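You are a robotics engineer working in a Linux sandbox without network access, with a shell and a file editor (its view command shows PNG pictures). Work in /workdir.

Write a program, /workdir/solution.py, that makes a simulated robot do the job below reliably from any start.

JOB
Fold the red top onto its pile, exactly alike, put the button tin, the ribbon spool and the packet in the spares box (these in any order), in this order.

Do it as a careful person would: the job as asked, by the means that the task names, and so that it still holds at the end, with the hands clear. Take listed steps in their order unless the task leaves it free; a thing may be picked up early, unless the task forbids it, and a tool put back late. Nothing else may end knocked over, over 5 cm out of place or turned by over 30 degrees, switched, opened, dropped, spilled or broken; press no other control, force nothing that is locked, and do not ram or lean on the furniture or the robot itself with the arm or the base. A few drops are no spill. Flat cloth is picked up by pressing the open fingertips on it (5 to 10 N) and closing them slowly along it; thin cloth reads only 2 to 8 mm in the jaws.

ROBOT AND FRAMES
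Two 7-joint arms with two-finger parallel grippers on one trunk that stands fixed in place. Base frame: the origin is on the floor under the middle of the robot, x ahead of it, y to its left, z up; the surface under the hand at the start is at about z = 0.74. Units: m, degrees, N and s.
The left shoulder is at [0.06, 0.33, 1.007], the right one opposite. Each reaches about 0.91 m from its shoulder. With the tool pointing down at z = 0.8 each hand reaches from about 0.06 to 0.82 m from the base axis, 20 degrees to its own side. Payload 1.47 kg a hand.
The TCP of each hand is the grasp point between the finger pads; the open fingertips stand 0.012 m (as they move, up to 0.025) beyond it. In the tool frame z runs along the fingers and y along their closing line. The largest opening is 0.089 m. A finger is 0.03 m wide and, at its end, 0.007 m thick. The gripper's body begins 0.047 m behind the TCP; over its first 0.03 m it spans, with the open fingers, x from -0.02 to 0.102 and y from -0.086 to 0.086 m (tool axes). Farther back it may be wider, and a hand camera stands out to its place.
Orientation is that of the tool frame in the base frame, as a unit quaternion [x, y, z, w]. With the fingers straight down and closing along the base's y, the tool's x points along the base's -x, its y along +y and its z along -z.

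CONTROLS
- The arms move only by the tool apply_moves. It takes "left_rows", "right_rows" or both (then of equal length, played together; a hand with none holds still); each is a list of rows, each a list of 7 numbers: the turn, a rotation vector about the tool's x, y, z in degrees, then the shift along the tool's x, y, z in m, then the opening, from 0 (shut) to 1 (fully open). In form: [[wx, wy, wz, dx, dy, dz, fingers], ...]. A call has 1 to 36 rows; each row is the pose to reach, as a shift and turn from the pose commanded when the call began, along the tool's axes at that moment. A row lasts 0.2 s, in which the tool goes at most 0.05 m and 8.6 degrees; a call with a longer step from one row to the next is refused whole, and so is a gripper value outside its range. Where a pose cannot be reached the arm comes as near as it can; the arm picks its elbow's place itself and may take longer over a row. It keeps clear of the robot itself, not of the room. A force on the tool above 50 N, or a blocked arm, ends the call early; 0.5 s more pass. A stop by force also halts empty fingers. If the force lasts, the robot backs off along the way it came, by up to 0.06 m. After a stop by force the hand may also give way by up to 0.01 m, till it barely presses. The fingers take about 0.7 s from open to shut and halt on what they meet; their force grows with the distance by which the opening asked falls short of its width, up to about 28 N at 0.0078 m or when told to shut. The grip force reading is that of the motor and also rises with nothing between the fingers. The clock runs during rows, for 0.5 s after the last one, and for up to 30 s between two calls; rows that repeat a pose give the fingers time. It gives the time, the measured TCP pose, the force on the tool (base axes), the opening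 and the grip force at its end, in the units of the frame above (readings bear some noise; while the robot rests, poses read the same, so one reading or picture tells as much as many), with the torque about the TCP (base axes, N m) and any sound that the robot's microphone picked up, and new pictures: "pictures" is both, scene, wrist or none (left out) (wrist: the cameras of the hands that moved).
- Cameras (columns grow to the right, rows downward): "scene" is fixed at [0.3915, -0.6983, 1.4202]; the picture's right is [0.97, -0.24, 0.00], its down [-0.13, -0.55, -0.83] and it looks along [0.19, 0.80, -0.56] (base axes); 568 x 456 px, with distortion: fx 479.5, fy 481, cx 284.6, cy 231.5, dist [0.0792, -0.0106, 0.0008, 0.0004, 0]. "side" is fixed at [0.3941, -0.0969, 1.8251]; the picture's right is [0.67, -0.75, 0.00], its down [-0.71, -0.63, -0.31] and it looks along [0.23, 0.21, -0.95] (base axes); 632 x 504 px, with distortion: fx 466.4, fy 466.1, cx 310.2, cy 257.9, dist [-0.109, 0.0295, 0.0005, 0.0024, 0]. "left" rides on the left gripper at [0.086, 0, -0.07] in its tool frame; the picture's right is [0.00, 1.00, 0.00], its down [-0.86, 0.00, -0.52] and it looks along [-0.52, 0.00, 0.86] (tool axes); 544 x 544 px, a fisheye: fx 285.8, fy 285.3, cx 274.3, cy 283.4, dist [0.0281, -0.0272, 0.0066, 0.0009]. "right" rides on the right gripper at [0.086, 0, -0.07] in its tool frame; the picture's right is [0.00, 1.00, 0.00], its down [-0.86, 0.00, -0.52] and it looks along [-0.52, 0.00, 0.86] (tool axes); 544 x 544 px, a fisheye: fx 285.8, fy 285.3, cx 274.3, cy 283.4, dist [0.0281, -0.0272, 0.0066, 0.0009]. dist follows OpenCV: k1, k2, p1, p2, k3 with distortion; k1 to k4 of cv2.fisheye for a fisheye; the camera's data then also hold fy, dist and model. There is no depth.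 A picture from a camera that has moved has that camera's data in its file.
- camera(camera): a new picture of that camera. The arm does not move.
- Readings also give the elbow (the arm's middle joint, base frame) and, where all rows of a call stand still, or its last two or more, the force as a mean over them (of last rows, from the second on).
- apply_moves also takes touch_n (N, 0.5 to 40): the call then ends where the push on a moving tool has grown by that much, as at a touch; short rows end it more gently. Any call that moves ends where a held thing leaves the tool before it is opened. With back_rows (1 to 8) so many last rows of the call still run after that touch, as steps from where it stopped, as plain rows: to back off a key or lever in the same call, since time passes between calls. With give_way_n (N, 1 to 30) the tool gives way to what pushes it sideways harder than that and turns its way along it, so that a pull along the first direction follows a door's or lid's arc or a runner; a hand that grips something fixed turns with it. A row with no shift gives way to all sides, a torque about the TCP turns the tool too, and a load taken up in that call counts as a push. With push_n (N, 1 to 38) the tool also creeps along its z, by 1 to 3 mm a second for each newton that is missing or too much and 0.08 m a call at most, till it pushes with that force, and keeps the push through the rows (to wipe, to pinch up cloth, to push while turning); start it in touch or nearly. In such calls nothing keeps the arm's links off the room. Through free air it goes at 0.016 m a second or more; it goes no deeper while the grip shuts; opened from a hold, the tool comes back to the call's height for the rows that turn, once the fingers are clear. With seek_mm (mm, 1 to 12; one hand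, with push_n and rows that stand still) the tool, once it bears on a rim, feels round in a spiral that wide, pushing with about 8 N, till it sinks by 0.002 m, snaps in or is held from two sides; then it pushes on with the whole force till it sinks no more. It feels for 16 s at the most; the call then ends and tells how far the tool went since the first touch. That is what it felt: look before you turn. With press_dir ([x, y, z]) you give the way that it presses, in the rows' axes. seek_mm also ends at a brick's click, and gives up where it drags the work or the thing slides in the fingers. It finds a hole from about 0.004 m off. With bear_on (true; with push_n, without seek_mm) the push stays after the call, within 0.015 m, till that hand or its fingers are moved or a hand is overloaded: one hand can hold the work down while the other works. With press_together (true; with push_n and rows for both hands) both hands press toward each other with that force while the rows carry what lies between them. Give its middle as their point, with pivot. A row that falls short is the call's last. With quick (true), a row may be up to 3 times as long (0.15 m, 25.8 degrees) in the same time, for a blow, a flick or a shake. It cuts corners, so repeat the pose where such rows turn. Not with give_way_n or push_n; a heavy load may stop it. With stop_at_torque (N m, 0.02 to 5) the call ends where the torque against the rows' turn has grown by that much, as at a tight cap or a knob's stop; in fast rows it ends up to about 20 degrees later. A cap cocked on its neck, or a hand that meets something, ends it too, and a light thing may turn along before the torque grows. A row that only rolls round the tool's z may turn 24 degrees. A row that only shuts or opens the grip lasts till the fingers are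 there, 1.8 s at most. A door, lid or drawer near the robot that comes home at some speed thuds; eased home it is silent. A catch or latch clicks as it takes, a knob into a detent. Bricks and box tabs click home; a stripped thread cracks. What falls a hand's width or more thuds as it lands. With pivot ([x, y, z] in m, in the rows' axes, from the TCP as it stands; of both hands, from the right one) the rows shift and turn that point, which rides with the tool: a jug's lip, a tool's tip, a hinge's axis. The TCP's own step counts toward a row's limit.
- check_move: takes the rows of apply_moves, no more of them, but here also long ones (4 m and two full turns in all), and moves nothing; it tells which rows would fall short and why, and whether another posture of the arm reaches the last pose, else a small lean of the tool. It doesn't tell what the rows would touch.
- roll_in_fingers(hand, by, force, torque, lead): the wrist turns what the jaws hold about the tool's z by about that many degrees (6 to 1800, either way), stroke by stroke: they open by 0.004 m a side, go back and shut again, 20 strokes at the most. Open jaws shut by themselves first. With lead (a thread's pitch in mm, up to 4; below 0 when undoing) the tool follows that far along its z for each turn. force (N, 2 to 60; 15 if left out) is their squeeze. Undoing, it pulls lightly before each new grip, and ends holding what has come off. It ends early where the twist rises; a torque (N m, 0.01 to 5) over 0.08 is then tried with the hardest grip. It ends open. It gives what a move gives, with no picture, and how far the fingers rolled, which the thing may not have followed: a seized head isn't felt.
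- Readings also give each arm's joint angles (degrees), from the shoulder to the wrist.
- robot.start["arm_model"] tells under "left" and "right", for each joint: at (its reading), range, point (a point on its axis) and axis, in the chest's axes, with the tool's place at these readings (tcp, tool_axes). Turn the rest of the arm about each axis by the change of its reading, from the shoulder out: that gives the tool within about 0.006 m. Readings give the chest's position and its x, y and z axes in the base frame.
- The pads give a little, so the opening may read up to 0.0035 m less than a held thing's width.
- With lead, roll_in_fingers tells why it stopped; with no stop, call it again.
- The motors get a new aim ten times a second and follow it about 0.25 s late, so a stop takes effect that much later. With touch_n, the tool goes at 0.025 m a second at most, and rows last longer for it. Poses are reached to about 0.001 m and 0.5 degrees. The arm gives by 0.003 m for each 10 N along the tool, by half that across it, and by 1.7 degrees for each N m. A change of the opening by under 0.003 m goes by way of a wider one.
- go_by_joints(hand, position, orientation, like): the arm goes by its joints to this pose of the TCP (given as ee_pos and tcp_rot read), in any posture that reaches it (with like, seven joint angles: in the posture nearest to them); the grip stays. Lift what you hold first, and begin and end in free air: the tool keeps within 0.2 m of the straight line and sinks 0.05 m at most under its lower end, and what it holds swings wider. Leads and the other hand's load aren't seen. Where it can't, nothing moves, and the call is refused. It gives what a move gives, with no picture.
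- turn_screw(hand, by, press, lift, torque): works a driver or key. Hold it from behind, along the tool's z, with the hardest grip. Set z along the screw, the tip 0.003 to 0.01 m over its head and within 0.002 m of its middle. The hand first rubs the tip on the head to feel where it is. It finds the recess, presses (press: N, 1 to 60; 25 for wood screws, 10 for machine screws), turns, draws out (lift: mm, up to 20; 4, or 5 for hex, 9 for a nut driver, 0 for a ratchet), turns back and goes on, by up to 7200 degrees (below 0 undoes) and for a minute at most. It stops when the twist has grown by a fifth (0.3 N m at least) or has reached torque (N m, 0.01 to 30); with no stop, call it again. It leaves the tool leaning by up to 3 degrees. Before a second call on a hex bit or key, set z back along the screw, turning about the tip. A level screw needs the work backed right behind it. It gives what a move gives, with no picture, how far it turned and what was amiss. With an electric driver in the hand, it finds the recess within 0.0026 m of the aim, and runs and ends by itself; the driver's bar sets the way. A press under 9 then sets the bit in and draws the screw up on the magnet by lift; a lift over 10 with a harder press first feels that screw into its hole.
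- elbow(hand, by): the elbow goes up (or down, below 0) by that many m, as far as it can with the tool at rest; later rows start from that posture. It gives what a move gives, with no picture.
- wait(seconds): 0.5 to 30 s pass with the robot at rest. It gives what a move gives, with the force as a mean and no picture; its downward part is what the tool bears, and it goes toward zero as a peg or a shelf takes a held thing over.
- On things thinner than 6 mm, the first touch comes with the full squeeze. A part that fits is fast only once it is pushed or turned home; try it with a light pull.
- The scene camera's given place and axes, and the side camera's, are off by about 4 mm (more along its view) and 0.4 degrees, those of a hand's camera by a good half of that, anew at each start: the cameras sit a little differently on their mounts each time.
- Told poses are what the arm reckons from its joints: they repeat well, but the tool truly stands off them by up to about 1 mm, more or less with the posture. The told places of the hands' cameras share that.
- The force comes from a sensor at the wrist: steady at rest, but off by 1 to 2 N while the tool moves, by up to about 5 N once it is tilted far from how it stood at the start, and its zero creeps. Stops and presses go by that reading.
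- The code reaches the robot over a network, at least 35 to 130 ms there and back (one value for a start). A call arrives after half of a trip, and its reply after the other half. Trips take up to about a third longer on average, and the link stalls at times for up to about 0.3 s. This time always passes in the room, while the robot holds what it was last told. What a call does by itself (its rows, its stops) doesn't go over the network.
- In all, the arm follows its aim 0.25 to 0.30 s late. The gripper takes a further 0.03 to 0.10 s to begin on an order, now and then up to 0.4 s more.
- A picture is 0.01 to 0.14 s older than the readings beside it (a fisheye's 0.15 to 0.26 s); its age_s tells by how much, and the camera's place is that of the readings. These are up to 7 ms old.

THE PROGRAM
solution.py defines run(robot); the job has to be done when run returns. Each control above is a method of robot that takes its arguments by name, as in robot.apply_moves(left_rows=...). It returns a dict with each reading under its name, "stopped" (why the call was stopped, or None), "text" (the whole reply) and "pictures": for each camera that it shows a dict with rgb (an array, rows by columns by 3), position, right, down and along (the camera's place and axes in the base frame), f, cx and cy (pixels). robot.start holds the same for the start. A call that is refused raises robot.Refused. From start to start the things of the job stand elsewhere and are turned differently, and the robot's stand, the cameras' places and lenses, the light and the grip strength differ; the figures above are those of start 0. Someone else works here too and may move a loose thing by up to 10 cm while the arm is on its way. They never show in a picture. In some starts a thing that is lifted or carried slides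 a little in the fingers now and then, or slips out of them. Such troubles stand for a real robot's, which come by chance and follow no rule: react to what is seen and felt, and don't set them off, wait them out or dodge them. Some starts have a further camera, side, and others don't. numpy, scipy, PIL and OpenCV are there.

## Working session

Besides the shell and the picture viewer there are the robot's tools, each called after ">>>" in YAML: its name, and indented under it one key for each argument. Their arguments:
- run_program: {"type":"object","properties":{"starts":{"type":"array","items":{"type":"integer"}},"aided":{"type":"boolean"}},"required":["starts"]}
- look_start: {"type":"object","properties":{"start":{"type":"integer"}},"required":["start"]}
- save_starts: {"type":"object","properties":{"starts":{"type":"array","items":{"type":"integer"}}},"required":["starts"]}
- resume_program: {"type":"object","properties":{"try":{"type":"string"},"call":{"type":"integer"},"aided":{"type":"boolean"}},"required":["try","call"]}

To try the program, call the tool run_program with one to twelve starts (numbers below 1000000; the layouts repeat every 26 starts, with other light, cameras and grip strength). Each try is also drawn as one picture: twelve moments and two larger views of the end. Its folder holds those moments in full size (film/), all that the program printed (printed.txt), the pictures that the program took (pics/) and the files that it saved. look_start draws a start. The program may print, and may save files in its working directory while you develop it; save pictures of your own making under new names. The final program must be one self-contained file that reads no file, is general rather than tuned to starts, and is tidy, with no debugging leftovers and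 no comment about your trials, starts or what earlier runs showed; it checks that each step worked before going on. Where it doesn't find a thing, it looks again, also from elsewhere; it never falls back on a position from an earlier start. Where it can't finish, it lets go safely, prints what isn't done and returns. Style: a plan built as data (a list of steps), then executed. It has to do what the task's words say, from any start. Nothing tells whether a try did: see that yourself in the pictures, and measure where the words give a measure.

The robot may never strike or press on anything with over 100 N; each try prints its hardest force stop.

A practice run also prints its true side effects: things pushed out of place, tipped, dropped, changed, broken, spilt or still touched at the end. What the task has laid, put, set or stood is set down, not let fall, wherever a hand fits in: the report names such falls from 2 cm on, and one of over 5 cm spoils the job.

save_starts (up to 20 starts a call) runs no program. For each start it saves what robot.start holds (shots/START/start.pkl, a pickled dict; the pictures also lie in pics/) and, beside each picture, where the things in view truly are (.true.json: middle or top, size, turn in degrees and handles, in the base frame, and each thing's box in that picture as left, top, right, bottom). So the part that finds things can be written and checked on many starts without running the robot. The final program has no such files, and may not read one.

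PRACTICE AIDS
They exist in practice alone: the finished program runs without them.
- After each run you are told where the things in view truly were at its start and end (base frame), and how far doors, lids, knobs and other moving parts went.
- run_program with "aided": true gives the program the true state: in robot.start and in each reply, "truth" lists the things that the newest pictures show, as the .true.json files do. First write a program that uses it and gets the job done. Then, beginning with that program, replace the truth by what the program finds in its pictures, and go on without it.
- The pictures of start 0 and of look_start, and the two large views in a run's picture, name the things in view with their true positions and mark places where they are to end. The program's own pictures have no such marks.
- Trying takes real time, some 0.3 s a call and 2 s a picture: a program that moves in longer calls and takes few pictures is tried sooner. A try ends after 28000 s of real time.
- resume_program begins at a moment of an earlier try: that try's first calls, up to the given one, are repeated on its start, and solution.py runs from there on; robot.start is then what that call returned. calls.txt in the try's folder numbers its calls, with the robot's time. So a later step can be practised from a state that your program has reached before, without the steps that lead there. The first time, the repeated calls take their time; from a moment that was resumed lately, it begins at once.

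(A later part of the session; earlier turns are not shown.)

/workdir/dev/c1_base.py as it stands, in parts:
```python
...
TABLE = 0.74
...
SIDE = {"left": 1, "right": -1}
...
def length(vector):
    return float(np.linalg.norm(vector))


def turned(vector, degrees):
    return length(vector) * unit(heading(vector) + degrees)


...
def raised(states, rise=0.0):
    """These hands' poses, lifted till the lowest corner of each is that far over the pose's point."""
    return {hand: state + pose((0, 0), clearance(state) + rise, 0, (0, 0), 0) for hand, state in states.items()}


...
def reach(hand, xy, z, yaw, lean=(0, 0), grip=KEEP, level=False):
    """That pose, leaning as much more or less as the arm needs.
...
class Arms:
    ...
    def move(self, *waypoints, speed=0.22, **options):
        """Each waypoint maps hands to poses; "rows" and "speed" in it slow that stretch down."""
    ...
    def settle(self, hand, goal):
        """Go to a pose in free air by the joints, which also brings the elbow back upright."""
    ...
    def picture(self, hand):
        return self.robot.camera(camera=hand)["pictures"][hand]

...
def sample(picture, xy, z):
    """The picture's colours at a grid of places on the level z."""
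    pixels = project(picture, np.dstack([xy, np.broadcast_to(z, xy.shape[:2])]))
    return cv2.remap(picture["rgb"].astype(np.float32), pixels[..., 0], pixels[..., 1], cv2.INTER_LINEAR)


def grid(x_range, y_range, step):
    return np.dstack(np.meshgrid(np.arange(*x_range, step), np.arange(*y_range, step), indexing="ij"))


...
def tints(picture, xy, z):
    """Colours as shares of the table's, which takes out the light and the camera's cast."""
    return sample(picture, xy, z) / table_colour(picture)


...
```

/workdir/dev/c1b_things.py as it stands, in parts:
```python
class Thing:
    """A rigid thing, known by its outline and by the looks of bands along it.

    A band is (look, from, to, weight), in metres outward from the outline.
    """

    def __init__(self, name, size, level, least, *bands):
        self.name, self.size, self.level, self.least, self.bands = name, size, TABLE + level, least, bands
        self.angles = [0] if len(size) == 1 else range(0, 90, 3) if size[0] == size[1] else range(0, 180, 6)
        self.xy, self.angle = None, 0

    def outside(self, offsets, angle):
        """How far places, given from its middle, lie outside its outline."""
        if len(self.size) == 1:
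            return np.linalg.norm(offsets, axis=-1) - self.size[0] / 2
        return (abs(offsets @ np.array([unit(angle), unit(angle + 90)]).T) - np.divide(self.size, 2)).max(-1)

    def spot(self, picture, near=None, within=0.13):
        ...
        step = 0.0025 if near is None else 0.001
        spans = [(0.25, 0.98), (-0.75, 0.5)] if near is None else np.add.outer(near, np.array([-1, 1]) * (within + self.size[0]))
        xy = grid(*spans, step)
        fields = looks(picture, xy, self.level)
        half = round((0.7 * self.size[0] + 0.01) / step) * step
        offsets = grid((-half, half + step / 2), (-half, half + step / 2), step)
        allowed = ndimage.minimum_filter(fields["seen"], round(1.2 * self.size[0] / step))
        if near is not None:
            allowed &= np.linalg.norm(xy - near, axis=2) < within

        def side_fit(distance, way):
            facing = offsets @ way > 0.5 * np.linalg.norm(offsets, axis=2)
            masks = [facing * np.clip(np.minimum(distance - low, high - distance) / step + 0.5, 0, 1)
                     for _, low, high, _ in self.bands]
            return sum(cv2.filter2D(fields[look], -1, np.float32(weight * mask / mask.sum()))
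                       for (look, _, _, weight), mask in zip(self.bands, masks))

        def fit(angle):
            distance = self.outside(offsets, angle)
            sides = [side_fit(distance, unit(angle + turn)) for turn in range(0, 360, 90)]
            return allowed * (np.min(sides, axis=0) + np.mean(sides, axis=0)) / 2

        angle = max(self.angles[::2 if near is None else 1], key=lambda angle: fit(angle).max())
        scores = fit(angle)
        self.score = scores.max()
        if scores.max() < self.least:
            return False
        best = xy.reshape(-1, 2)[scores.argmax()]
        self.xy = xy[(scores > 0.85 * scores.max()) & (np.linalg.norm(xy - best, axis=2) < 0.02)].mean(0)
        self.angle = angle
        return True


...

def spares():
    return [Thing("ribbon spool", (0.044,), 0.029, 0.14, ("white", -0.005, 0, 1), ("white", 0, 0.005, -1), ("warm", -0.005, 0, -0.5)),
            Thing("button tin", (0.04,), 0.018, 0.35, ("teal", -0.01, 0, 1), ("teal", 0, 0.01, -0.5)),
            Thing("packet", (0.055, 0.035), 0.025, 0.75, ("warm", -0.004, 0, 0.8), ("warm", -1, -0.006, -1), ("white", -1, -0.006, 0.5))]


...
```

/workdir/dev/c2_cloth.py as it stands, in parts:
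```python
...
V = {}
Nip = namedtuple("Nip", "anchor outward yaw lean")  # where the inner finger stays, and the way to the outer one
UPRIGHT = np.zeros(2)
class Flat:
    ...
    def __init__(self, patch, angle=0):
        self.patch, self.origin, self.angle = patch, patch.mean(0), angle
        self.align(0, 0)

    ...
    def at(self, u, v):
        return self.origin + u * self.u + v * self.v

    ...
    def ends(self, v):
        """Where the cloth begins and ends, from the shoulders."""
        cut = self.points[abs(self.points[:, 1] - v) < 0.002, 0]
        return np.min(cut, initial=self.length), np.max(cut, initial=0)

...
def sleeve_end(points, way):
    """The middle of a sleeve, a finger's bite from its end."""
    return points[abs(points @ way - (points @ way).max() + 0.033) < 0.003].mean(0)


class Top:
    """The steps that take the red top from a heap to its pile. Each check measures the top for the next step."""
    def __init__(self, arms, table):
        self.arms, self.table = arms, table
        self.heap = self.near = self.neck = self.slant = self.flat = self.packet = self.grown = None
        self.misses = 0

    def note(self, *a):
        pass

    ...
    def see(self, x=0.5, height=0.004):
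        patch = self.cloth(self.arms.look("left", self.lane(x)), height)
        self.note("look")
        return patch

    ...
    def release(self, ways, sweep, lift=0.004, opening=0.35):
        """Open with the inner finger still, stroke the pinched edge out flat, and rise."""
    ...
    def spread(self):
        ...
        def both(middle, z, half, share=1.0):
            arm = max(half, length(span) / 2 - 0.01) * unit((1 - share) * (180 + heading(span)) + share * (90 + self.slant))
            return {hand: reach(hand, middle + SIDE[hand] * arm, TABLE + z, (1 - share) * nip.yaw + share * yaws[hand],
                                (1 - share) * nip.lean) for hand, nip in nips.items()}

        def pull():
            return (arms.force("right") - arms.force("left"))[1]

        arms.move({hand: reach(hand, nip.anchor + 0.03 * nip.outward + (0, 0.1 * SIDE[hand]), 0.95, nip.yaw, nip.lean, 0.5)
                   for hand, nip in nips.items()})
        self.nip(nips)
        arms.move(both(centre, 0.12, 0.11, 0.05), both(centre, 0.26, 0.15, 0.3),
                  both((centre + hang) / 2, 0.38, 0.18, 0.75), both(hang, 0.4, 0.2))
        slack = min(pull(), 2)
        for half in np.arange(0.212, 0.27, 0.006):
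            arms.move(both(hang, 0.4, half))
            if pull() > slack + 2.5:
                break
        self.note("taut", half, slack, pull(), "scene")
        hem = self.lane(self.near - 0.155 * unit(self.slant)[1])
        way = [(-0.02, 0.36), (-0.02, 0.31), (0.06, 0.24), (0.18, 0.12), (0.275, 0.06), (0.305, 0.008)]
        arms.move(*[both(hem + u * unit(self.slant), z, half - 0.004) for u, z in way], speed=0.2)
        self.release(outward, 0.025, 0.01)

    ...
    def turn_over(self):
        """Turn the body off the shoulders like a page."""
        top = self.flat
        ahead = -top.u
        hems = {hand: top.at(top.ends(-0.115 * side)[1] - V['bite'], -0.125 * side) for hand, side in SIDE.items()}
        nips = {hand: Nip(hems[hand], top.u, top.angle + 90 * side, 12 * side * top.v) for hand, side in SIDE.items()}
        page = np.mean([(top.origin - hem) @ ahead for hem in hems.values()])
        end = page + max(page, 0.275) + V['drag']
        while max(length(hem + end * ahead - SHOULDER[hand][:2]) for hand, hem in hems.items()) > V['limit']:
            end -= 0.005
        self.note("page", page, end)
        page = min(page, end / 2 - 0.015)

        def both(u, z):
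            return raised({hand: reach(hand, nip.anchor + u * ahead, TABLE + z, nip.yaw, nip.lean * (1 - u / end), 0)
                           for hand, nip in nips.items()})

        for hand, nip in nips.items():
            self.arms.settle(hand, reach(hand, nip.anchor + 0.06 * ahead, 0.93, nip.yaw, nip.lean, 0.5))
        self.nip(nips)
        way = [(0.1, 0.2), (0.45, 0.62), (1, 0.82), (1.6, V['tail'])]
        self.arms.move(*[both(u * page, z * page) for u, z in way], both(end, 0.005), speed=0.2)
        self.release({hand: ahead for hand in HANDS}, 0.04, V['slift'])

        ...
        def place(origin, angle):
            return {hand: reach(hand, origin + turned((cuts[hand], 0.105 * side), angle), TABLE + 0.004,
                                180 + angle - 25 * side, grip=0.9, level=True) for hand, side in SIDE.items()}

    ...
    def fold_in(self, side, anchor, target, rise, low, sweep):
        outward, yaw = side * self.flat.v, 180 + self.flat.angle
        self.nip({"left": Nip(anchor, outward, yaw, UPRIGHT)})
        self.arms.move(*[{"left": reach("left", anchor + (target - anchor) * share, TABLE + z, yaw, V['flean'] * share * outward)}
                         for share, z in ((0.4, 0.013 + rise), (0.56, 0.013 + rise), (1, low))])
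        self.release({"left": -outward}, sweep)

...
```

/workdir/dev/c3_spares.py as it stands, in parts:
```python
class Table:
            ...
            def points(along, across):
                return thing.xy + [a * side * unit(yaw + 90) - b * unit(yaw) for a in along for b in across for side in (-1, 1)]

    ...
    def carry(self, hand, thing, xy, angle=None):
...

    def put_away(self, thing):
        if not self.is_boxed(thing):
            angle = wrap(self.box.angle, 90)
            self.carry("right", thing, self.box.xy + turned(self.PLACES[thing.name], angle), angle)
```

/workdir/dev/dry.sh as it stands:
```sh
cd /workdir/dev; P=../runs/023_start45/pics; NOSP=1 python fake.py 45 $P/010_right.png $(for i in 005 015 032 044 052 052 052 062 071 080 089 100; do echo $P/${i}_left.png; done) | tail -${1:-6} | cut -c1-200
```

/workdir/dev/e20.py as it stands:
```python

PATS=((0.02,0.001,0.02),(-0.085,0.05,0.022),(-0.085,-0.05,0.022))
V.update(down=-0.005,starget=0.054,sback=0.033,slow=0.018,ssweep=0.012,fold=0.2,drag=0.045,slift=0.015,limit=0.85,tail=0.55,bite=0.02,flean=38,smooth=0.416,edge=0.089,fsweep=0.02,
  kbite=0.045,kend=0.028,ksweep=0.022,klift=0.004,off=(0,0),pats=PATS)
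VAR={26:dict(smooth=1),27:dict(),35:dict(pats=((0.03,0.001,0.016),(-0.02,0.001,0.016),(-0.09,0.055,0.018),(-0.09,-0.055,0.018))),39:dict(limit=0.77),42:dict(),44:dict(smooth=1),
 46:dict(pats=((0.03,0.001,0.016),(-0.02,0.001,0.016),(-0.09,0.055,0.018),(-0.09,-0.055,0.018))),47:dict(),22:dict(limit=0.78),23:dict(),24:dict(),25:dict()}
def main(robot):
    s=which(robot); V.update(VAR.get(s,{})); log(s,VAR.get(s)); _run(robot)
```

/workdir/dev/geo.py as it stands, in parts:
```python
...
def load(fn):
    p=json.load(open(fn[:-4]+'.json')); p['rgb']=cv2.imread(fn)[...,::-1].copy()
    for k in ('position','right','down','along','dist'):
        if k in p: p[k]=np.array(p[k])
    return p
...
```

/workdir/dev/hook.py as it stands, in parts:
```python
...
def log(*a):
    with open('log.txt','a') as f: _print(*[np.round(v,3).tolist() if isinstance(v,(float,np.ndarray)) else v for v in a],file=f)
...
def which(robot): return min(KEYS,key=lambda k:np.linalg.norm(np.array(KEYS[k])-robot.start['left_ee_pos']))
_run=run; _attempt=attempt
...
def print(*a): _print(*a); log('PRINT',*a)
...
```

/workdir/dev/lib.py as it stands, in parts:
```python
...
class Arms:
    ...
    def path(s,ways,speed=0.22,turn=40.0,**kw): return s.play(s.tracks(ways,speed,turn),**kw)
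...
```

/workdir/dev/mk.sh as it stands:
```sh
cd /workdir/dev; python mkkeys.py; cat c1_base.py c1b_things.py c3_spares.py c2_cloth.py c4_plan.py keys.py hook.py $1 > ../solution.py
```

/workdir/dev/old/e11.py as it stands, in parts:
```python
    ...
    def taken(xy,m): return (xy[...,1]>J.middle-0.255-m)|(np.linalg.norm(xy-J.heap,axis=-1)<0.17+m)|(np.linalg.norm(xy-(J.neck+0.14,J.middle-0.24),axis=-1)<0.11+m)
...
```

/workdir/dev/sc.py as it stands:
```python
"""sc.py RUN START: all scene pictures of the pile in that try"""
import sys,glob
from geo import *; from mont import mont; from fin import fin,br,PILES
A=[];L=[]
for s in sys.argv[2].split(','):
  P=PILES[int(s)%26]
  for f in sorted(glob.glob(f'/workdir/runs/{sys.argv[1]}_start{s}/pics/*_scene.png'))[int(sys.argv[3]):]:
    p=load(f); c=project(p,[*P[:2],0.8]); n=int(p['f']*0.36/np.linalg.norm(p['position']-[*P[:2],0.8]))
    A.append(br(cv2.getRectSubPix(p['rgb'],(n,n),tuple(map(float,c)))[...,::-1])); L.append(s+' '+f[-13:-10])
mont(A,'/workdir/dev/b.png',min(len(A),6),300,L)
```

View /workdir/dev/b.png

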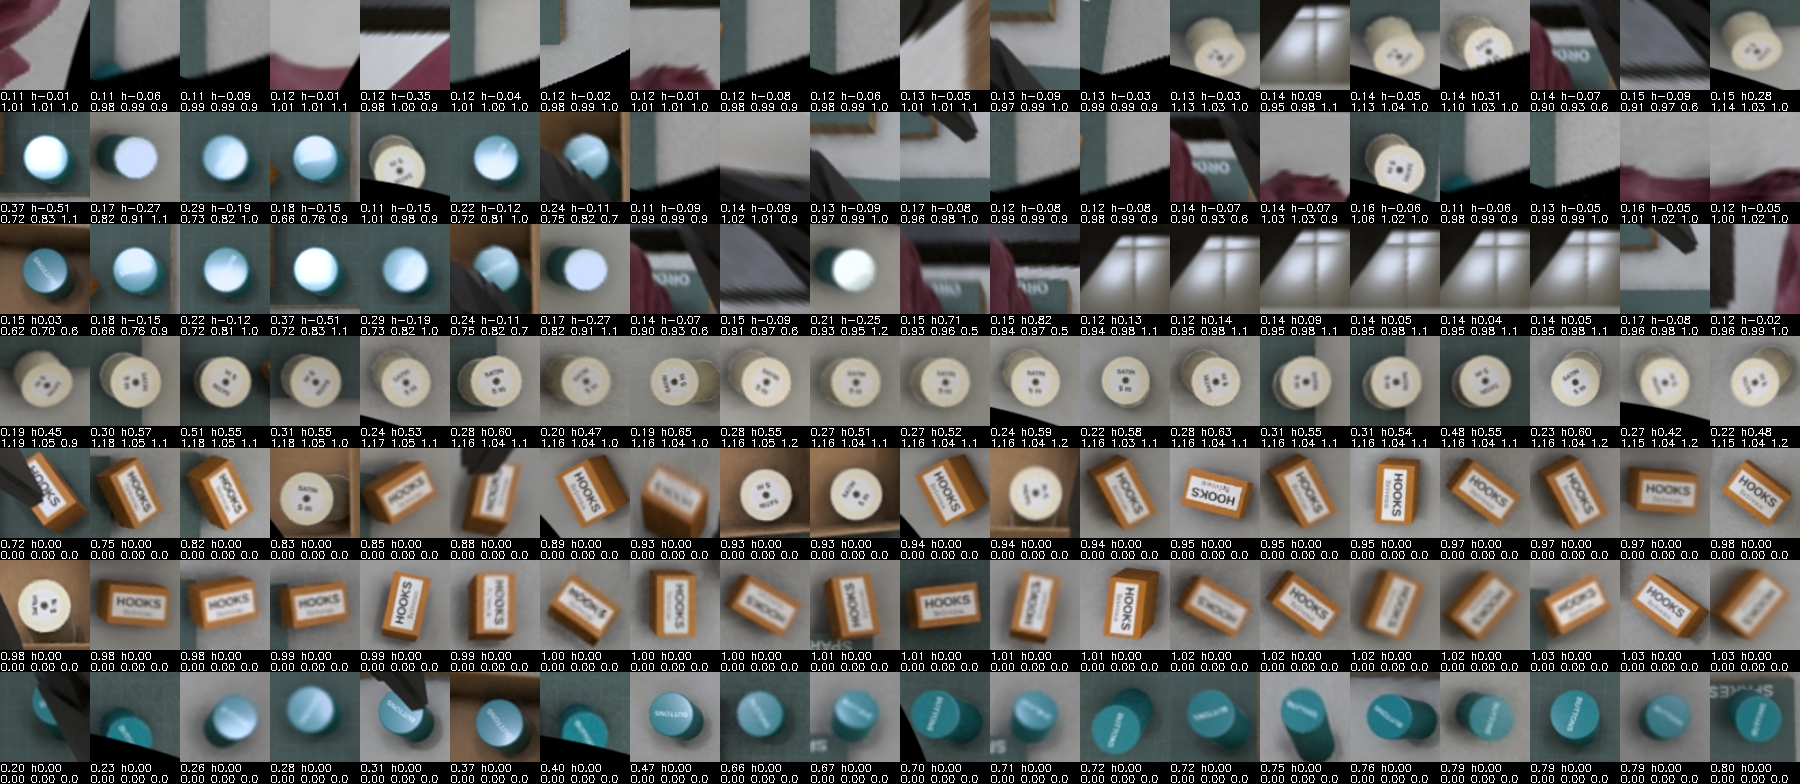

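```bash
cd /workdir/dev; cat > t_feat3.py <<'E'
import pickle,numpy as np,cv2
exec(open('c1_base.py').read()+open('c1b_things.py').read())
R=pickle.load(open('/tmp/feat.pkl','rb'))
g=np.dstack(np.meshgrid(np.arange(-40,40),np.arange(-40,40),indexing='ij'))/1000; sp,tin,pk=spares()
SP={f:xy for f,n,s,xy,*_ in R if n=='ribbon spool' and s>0.3}
A=[];B=[]
for f,n,s,xy,a,t,pos in R:
    red,green,blue=np.moveaxis(cv2.GaussianBlur(t.astype(np.float32)[:80,:80],(0,0),1.5)+1e-3,-1,0)
    cream=np.clip((0.11-abs(red/blue-1.14))/0.05,0,1)*(blue>0.6)
    if n=='ribbon spool' and s>0.13:
        d=sp.outside(g,0); A.append((s,cream[(d>-0.007)&(d<-0.001)].mean()))
    if n=='packet' and s>0.72:
        d=pk.outside(g,a); false=f in SP and length(SP[f]-xy)<0.02
        B.append((false,s,cream[(d>-0.004)&(d<0.002)].mean(),np.clip((red/blue-2.5)/0.5,0,1)[(d>-0.004)&(d<0.0)].mean()))
A=np.array(A);B=np.array(B)
print(np.histogram(A[:,1],np.arange(0,1.11,0.1))[0]); print(np.round(A[(A[:,1]>0.15)&(A[:,1]<0.7)],2).tolist())
for k in (0,1): print(k,(B[:,0]==k).sum(),np.round(np.percentile(B[B[:,0]==k][:,1:],[0,2,10,50,90,98,100],axis=0).T,2))
E
python t_feat3.py
```

```text
[ 37   2   2   6   8  11  17  13  41 326  23]
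[[0.18000000715255737, 0.6499999761581421], [0.5099999904632568, 0.36000001430511475], [0.5199999809265137, 0.5899999737739563], [0.5299999713897705, 0.5400000214576721], [0.5199999809265137, 0.6399999856948853], [0.5, 0.6399999856948853], [0.5099999904632568, 0.46000000834465027], [0.27000001072883606, 0.3400000035762787], [0.5199999809265137, 0.5199999809265137], [0.5199999809265137, 0.6200000047683716], [0.46000000834465027, 0.4699999988079071], [0.5400000214576721, 0.6399999856948853], [0.49000000953674316, 0.6100000143051147], [0.5199999809265137, 0.5400000214576721], [0.5199999809265137, 0.30000001192092896], [0.5099999904632568, 0.46000000834465027], [0.12999999523162842, 0.5299999713897705], [0.12999999523162842, 0.5199999809265137], [0.2800000011920929, 0.15000000596046448], [0.25999999046325684, 0.1899999976158142], [0.25, 0.6600000262260437], [0.3100000023841858, 0.3100000023841858], [0.3100000023841858, 0.36000001430511475], [0.5199999809265137, 0.6399999856948853], [0.5099999904632568, 0.6399999856948853], [0.5199999809265137, 0.6399999856948853], [0.5299999713897705, 0.6399999856948853], [0.4399999976158142, 0.47999998927116394], [0.5400000214576721, 0.6800000071525574], [0.47999998927116394, 0.6399999856948853], [0.49000000953674316, 0.4300000071525574], [0.14000000059604645, 0.49000000953674316], [0.23999999463558197, 0.5699999928474426], [0.25, 0.3799999952316284], [0.1599999964237213, 0.6700000166893005], [0.3100000023841858, 0.6499999761581421], [0.20000000298023224, 0.5799999833106995], [0.23000000417232513, 0.6600000262260437], [0.1599999964237213, 0.3499999940395355], [0.14000000059604645, 0.28999999165534973], [0.17000000178813934, 0.5199999809265137], [0.25999999046325684, 0.4399999976158142], [0.23999999463558197, 0.6600000262260437], [0.2800000011920929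, 0.5099999904632568], [0.23999999463558197, 0.5799999833106995], [0.25999999046325684, 0.44999998807907104]]
0 500 [[0.72 0.85 0.98 1.1  1.2  1.24 1.32]
 [0.   0.   0.   0.02 0.08 0.13 0.31]
 [0.   0.   0.04 0.16 0.33 0.43 0.65]]
1 14 [[0.83 0.85 0.9  0.93 0.96 0.98 0.98]
 [0.08 0.09 0.17 0.34 0.35 0.35 0.35]
 [0.   0.   0.   0.   0.   0.   0.  ]]
```

```bash
cd /workdir/dev; python - <<'E'
s=open('sc.py').read()
s=s.replace("[int(sys.argv[3]):]","[int(sys.argv[3]):][:int(sys.argv[4])]")
open('sc.py','w').write(s)
E
python sc.py 025 22,23,24,25,26,27,35,39,42,44,46,47 3 2
```

```text
(no output)
```

View /workdir/dev/b.png

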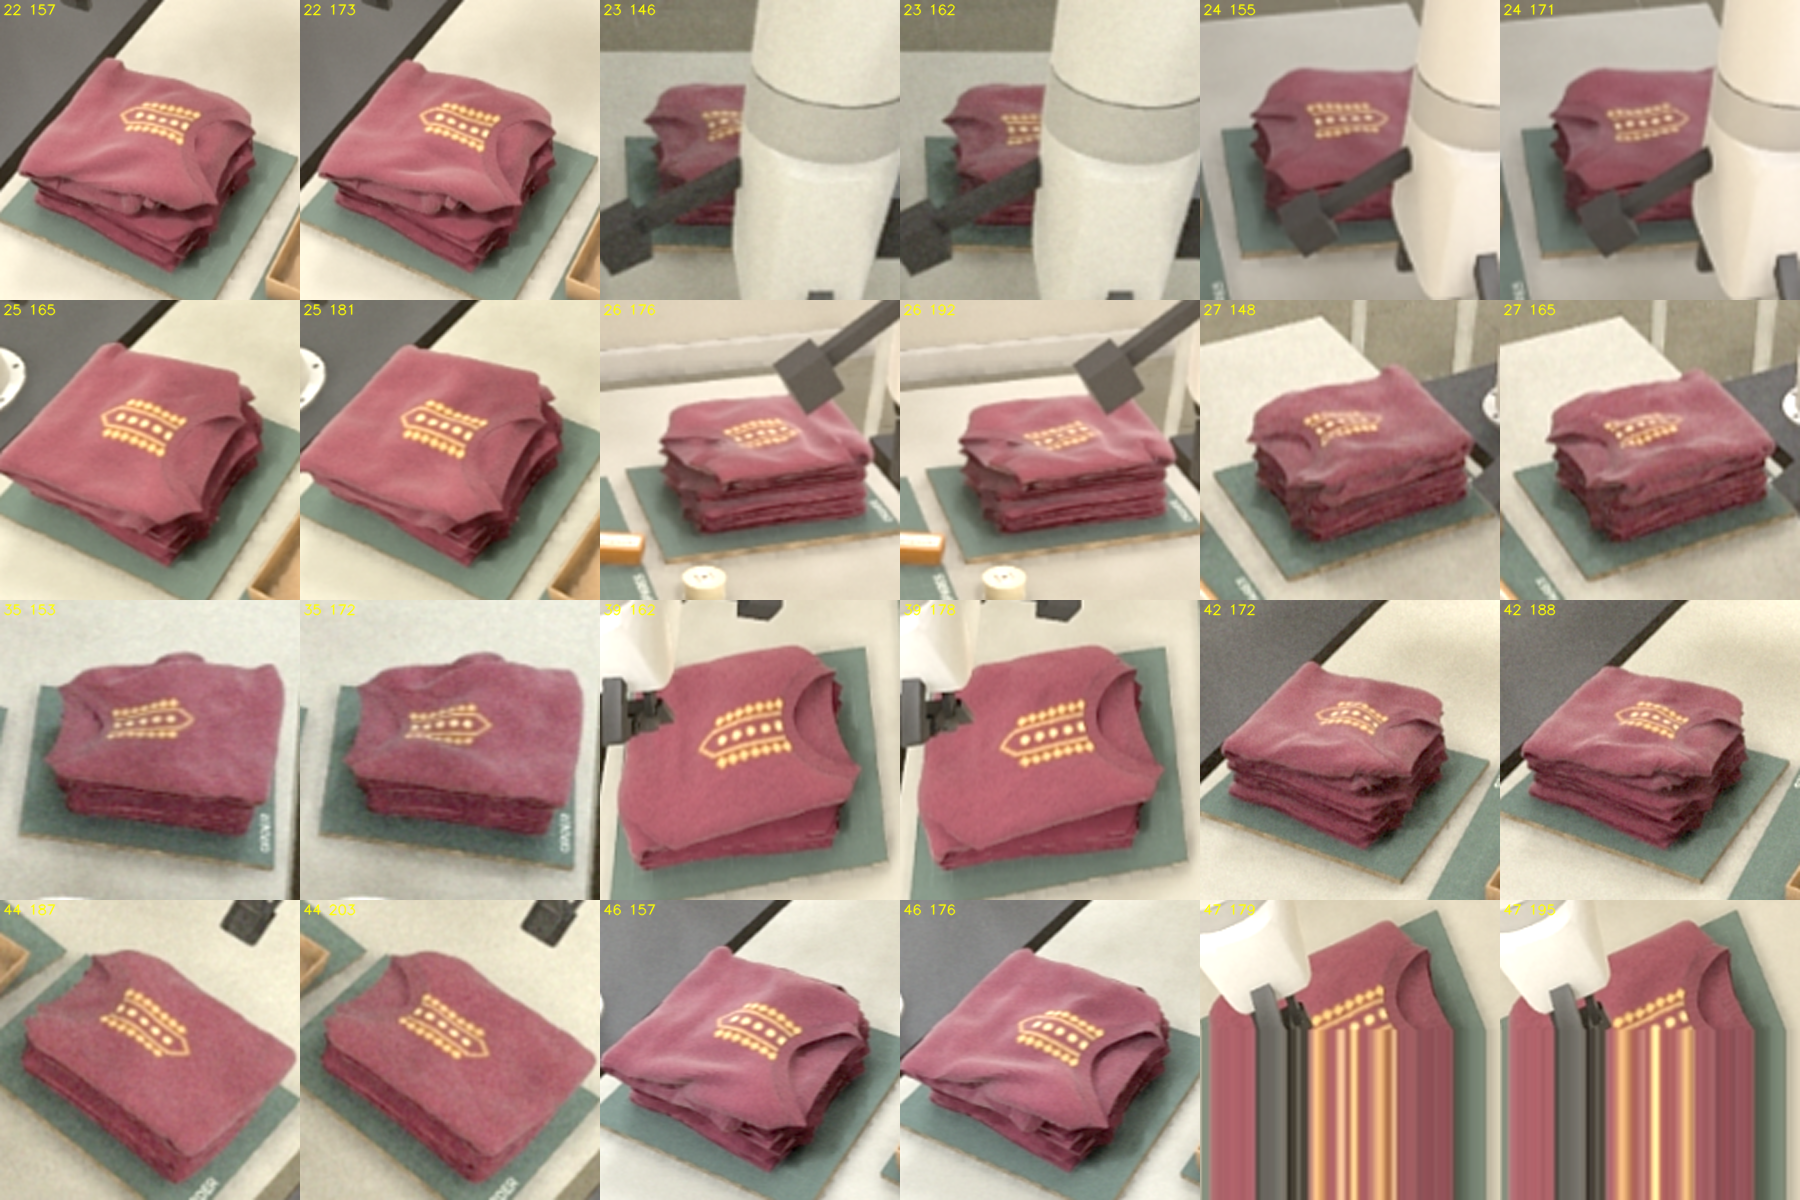

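```bash
cd /workdir/dev; python - <<'E'
s=open('c1b_things.py').read()
s=s.replace('''    def __init__(self, name, size, level, least, *bands):
        self.name, self.size, self.level, self.least, self.bands = name, size, TABLE + level, least, bands
''','''    def __init__(self, name, size, level, least, *bands, proof=None, unlike=None):
        self.name, self.size, self.level, self.least, self.bands = name, size, TABLE + level, least, bands
        self.proof, self.unlike = proof, unlike
''')
s=s.replace('''    A band is (look, from, to, weight), in metres outward from the outline.
''','''    A band is (look, from, to, weight), in metres outward from the outline. A find also has to
    pass proof(), and to lie apart from the thing named by unlike, for which it could be taken.
''')
s=s.replace('''            allowed &= np.linalg.norm(xy - near, axis=2) < within
''','''            allowed &= np.linalg.norm(xy - near, axis=2) < within
        if self.unlike and self.unlike.xy is not None:
            allowed &= np.linalg.norm(xy - self.unlike.xy, axis=2) > 0.022
''')
s=s.replace('''        if scores.max() < self.least:
            return False
        best = xy.reshape(-1, 2)[scores.argmax()]
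''','''        best = xy.reshape(-1, 2)[scores.argmax()]
        if scores.max() < self.least or (self.proof and not self.proof(picture, best, self.level)):
            return False
''')
s=s.replace('''def spares():
    return [Thing("ribbon spool", (0.044,), 0.029, 0.14, ("white", -0.005, 0, 1), ("white", 0, 0.005, -1), ("warm", -0.005, 0, -0.5)),
            Thing("button tin", (0.04,), 0.018, 0.35, ("teal", -0.01, 0, 1), ("teal", 0, 0.01, -0.5)),
            Thing("packet", (0.055, 0.035), 0.025, 0.75, ("warm", -0.004, 0, 0.8), ("warm", -1, -0.006, -1), ("white", -1, -0.006, 0.5))]
''','''def has_hub(picture, xy, z):
    """Whether a cream disc with a dark middle lies at a place."""
    offsets = grid((-0.02, 0.02), (-0.02, 0.02), 0.001)
    radius, colours = np.linalg.norm(offsets, axis=2), tints(picture, xy + offsets, z)
    red, _, blue = colours[abs(radius - 0.017) < 0.003].mean(0)
    return red > 1.02 * blue and colours[radius < 0.008, 2].min() < 0.75 * blue


def spares():
    spool = Thing("ribbon spool", (0.044,), 0.029, 0.13,
                  ("white", -0.005, 0, 1), ("white", 0, 0.005, -1), ("warm", -0.005, 0, -0.5), proof=has_hub)
    tin = Thing("button tin", (0.04,), 0.018, 0.35, ("teal", -0.01, 0, 1), ("teal", 0, 0.01, -0.5))
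    packet = Thing("packet", (0.055, 0.035), 0.025, 0.75,
                   ("warm", -0.004, 0, 0.8), ("warm", -1, -0.006, -1), ("white", -1, -0.006, 0.5), unlike=spool)
    return [spool, tin, packet]
''')
open('c1b_things.py','w').write(s)
s=open('c3_spares.py').read()
s=s.replace('''            self.carry("right", thing, self.box.xy + turned(self.PLACES[thing.name], angle), angle)
''','''            places = [self.box.xy + turned(np.multiply(self.PLACES[thing.name], mirror), angle)
                      for mirror in product((1, -1), repeat=2)]
            others = [other for other in self.spares if other is not thing]
            self.carry("right", thing, max(places, key=lambda xy: min(0.05, *(length(xy - other.xy) for other in others))), angle)
''')
s=s.replace('''    def put_away(self, thing):
''','''    def put_away(self, thing):
        """Set a thing down at its place in the box, or across from that if it is taken."""
''')
open('c3_spares.py','w').write(s)
s=open('c2_cloth.py').read()
s=s.replace('''        arms.move({hand: reach(hand, nip.anchor + 0.03 * nip.outward + (0, 0.1 * SIDE[hand]), 0.95, nip.yaw, nip.lean, 0.5)
                   for hand, nip in nips.items()})
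''','''        for hand, nip in nips.items():
            arms.settle(hand, reach(hand, nip.anchor + 0.03 * nip.outward + (0, 0.1 * SIDE[hand]), 0.95, nip.yaw, nip.lean, 0.5))
        self.note("ready", arms.reading["left_joint angles"])
''')
s=s.replace("way = [(-0.02, 0.36), (-0.02, 0.31), (0.06, 0.24), (0.18, 0.12), (0.275, 0.06), (0.305, 0.008)]","way = V['lay']")
s=s.replace('''            return raised({hand: reach(hand, nip.anchor + u * ahead, TABLE + z,''','''            return raised({hand: reach(hand, nip.anchor + u * ahead - SIDE[hand] * V['widen'] * top.v, TABLE + z,''')
s=s.replace('''        self.arms.move(*[both(u * page, z * page) for u, z in way], both(end, 0.005), speed=0.2)
''','''        while V['diag'] and way:
            u, z = way.pop(0); self.arms.move(both(u * page, z * page), speed=0.2); self.arms.picture("left"); self.note("diag", "scene")
        self.arms.move(*[both(u * page, z * page * V['high']) for u, z in way], both(end, 0.005), speed=0.2)
''')
open('c2_cloth.py','w').write(s)
E
python - <<'E'
import sys; sys.path.insert(0,'/workdir/dev'); import os; os.chdir('/workdir/dev')
import pickle; from geo import load
exec(open('c1_base.py').read()+open('c1b_things.py').read())
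R=pickle.load(open('/tmp/feat.pkl','rb')); rej=[];acc=[]
for f,n,s,xy,a,t,pos in R:
    if n=='ribbon spool' and s>0.13: (acc if has_hub(load(f),xy,TABLE+0.029) else rej).append((s,t))
print(len(acc),len(rej)); acc.sort(key=lambda x:x[0]); rej.sort(key=lambda x:-x[0])
cv2.imwrite('b.png',np.vstack([np.hstack([cv2.resize((np.clip(t[:80,:80].astype(float)*0.6,0,1)*255).astype(np.uint8)[...,::-1],(60,60)) for s,t in L[:30]]) for L in (acc,rej)]))
E
grep -h '^\[shut' ../runs/02[345]_start*/log.txt | awk '$4 ~ /y1[3-7]/ && /r:/ {print $3,$4,$5,$8}' | sort | head -20
```

```text
447 39
l:[0.287,0.076,0.748] y145 l[16,-12] j-13
l:[0.296,0.075,0.747] y156 l[18,-8] j85
l:[0.305,0.216,0.745] y152 l[9,-5] j4
l:[0.306,0.088,0.748] y154 l[18,-9] j-6
l:[0.319,0.142,0.748] y151 l[17,-10] j-86
l:[0.319,0.143,0.748] y151 l[17,-9] j-86
l:[0.321,0.063,0.747] y154 l[18,-9] j105
l:[0.321,0.138,0.747] y145 l[17,-11] j15
l:[0.321,0.138,0.747] y146 l[17,-12] j12
l:[0.322,0.158,0.747] y150 l[18,-10] j14
l:[0.323,-0.087,0.747] y162 l[19,-6] j33
l:[0.324,-0.089,0.747] y162 l[19,-6] j32
l:[0.329,0.005,0.748] y166 l[20,-5] j46
l:[0.33,0.025,0.747] y170 l[20,-3] j57
l:[0.33,0.025,0.748] y169 l[20,-4] j56
l:[0.331,0.004,0.748] y166 l[20,-5] j44
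l:[0.332,-0.001,0.748] y173 l[20,-2] j50
l:[0.332,-0.001,0.748] y173 l[20,-3] j51
l:[0.335,0.138,0.748] y141 l[16,-13] j-31
l:[0.341,0.062,0.747] y158 l[18,-8] j60
```

View /workdir/dev/b.png

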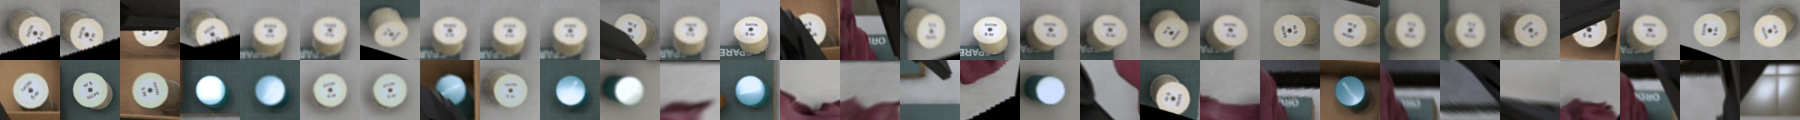

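```bash
cd /workdir/dev; python - <<'E'
s=open('c1b_things.py').read()
a=s.index('def has_hub'); b=s.index('def spares():')
s=s[:a]+'''def has_hub(picture, xy, z):
    """Whether a light disc with a dark middle lies at a place."""
    offsets = grid((-0.02, 0.02), (-0.02, 0.02), 0.001)
    radius, light = np.linalg.norm(offsets, axis=2), sample(picture, xy + offsets, z)[..., 1]
    return light[radius < 0.008].min() < 0.8 * np.percentile(light[abs(radius - 0.016) < 0.002], 15)


'''+s[b:]
open('c1b_things.py','w').write(s)
E
python - <<'E'
import sys; sys.path.insert(0,'/workdir/dev'); import os; os.chdir('/workdir/dev')
import pickle; from geo import load
exec(open('c1_base.py').read()+open('c1b_things.py').read().replace(".min() < 0.8 *",".min() /"))
R=pickle.load(open('/tmp/feat.pkl','rb')); L=sorted(((has_hub(load(f),xy,TABLE+0.029),s,t) for f,n,s,xy,a,t,pos in R if n=='ribbon spool' and s>0.13),key=lambda x:-x[0])[:60]
def tile(h,s,t):
    im=cv2.resize((np.clip(t[:80,:80].astype(float)*0.6,0,1)*255).astype(np.uint8)[...,::-1],(60,60)); cv2.putText(im,'%.2f'%h,(0,10),0,0.4,(0,0,255)); return im
cv2.imwrite('b.png',np.vstack([np.hstack([tile(*x) for x in L[i:i+30]]) for i in (0,30)]))
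E
```

```text
(no output)
```

View /workdir/dev/b.png

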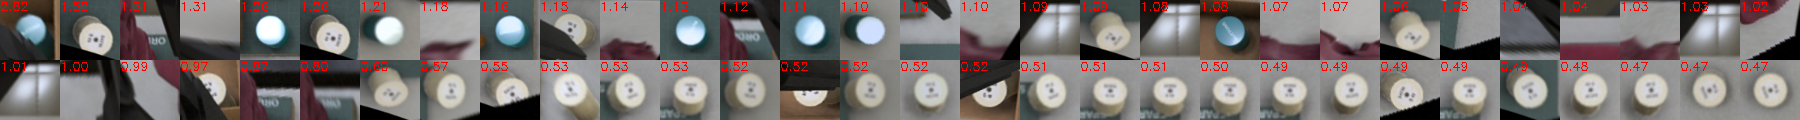

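```bash
cd /workdir/dev; sed -i 's/\.min() < 0\.8 \* np\.percentile/.min() < 0.72 * np.percentile/' c1b_things.py; mv e20.py old/; cat > e21.py <<'E'

PATS=((0.02,0.001,0.02),(-0.085,0.05,0.022),(-0.085,-0.05,0.022))
L0=[(-0.02, 0.36), (-0.02, 0.31), (0.06, 0.24), (0.18, 0.12), (0.275, 0.06), (0.305, 0.008)]
LA=[(-0.02,0.37),(-0.02,0.345),(0.04,0.295),(0.1,0.22),(0.19,0.12),(0.275,0.06),(0.305,0.008)]
V.update(down=-0.005,starget=0.054,sback=0.033,slow=0.02,ssweep=0.012,fold=0.2,drag=0.045,slift=0.015,limit=0.85,tail=0.55,bite=0.02,flean=38,smooth=0.416,edge=0.089,fsweep=0.02,
  kbite=0.045,kend=0.028,ksweep=0.022,klift=0.004,off=(0.004,-0.002),pats=PATS,lay=L0,widen=0,diag=0,high=1,mode=0,cbite=0.026,cedge=0.08,cback=0.03,clow=0.016,csweep=0.012,crise=0.8)
VAR={23:dict(lay=LA,mode=1),25:dict(lay=LA,mode=2),35:dict(diag=1,mode=1),44:dict(diag=1,mode=2),46:dict(high=0.85,mode=2,cedge=0.075),39:dict(lay=LA,mode=1,cback=0.06),28:dict(widen=0.008,mode=1,cedge=0.073),
 30:dict(high=0.85,mode=2,cback=0.05),31:dict(lay=LA,mode=2,clow=0.022),40:dict(lay=LA,high=0.85,mode=1,clow=0.022,cbite=0.02),42:dict(mode=1,cback=0.1,cedge=0.084),26:dict(mode=2,widen=0.008)}
_fold=Top.fold_sleeve
def fold_sleeve(self,side):
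    top,edge=self.flat,V['edge']
    uc=top.ends(side*0.12)[1]-V['cback']; vc=top.edge(side,uc)-V['cbite']
    corner=(top.at(uc,side*vc),top.at(uc,side*(2*V['cedge']-vc)),V['crise']*(vc-V['cedge']),V['clow'])
    if V['mode']==1: self.fold_in(side,*corner,V['csweep']); self.see(height=0.008)
    if V['mode']<2 or side>0: return _fold(self,side)
    u,v=sleeve_end(top.points[top.points[:,0]<0.26],(0,side))
    F={'left':(top.at(u,v),top.at(u+V['down'],2*side*edge-v),0.9*(abs(v)-edge),0.03+0.005*side),'right':corner}
    outward,yaw=side*top.v,180+top.angle; lean={'left':V['flean'],'right':0}
    self.arms.move({'left':reach('left',F['left'][0],0.9,yaw,grip=0.5)})
    self.nip({h:Nip(f[0],outward,yaw,UPRIGHT) for h,f in F.items()})
    self.arms.move(*[{h:reach(h,a+(t-a)*share,TABLE+(0.013+rise if share<1 else low),yaw,lean[h]*share*outward) for h,(a,t,rise,low) in F.items()} for share in (0.4,0.56,1)])
    self.release({h:-outward for h in F},0.015)
Top.fold_sleeve=fold_sleeve
def main(robot):
    s=which(robot); V.update(VAR.get(s,dict(mode=2,diag=0))); log(s); _run(robot)
E
sh mk.sh e21.py; sh dry.sh 40 | grep -A3 'turned' | tail -4;  sh dry.sh 2
```

```text
[turned] 105/1 [0.259, 0.247] -13.751 0.413 0.011 0.156 0.228 0.226
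[shut] 113/1 l:[0.333,0.028,0.743] y166 l[0,0] Fz0 w4.5 j0 r:[0.602,0.033,0.743] y166 l[0,0] Fz0 w4.5 j0
[release] 115/1 l:[0.379,0.235,0.765] y166 l[-9,-37] Fz0 w4.5 j0 r:[0.624,0.123,0.756] y166 l[5,4] Fz0 w4.5 j0
[look] 122/1
PRINT All done.
```

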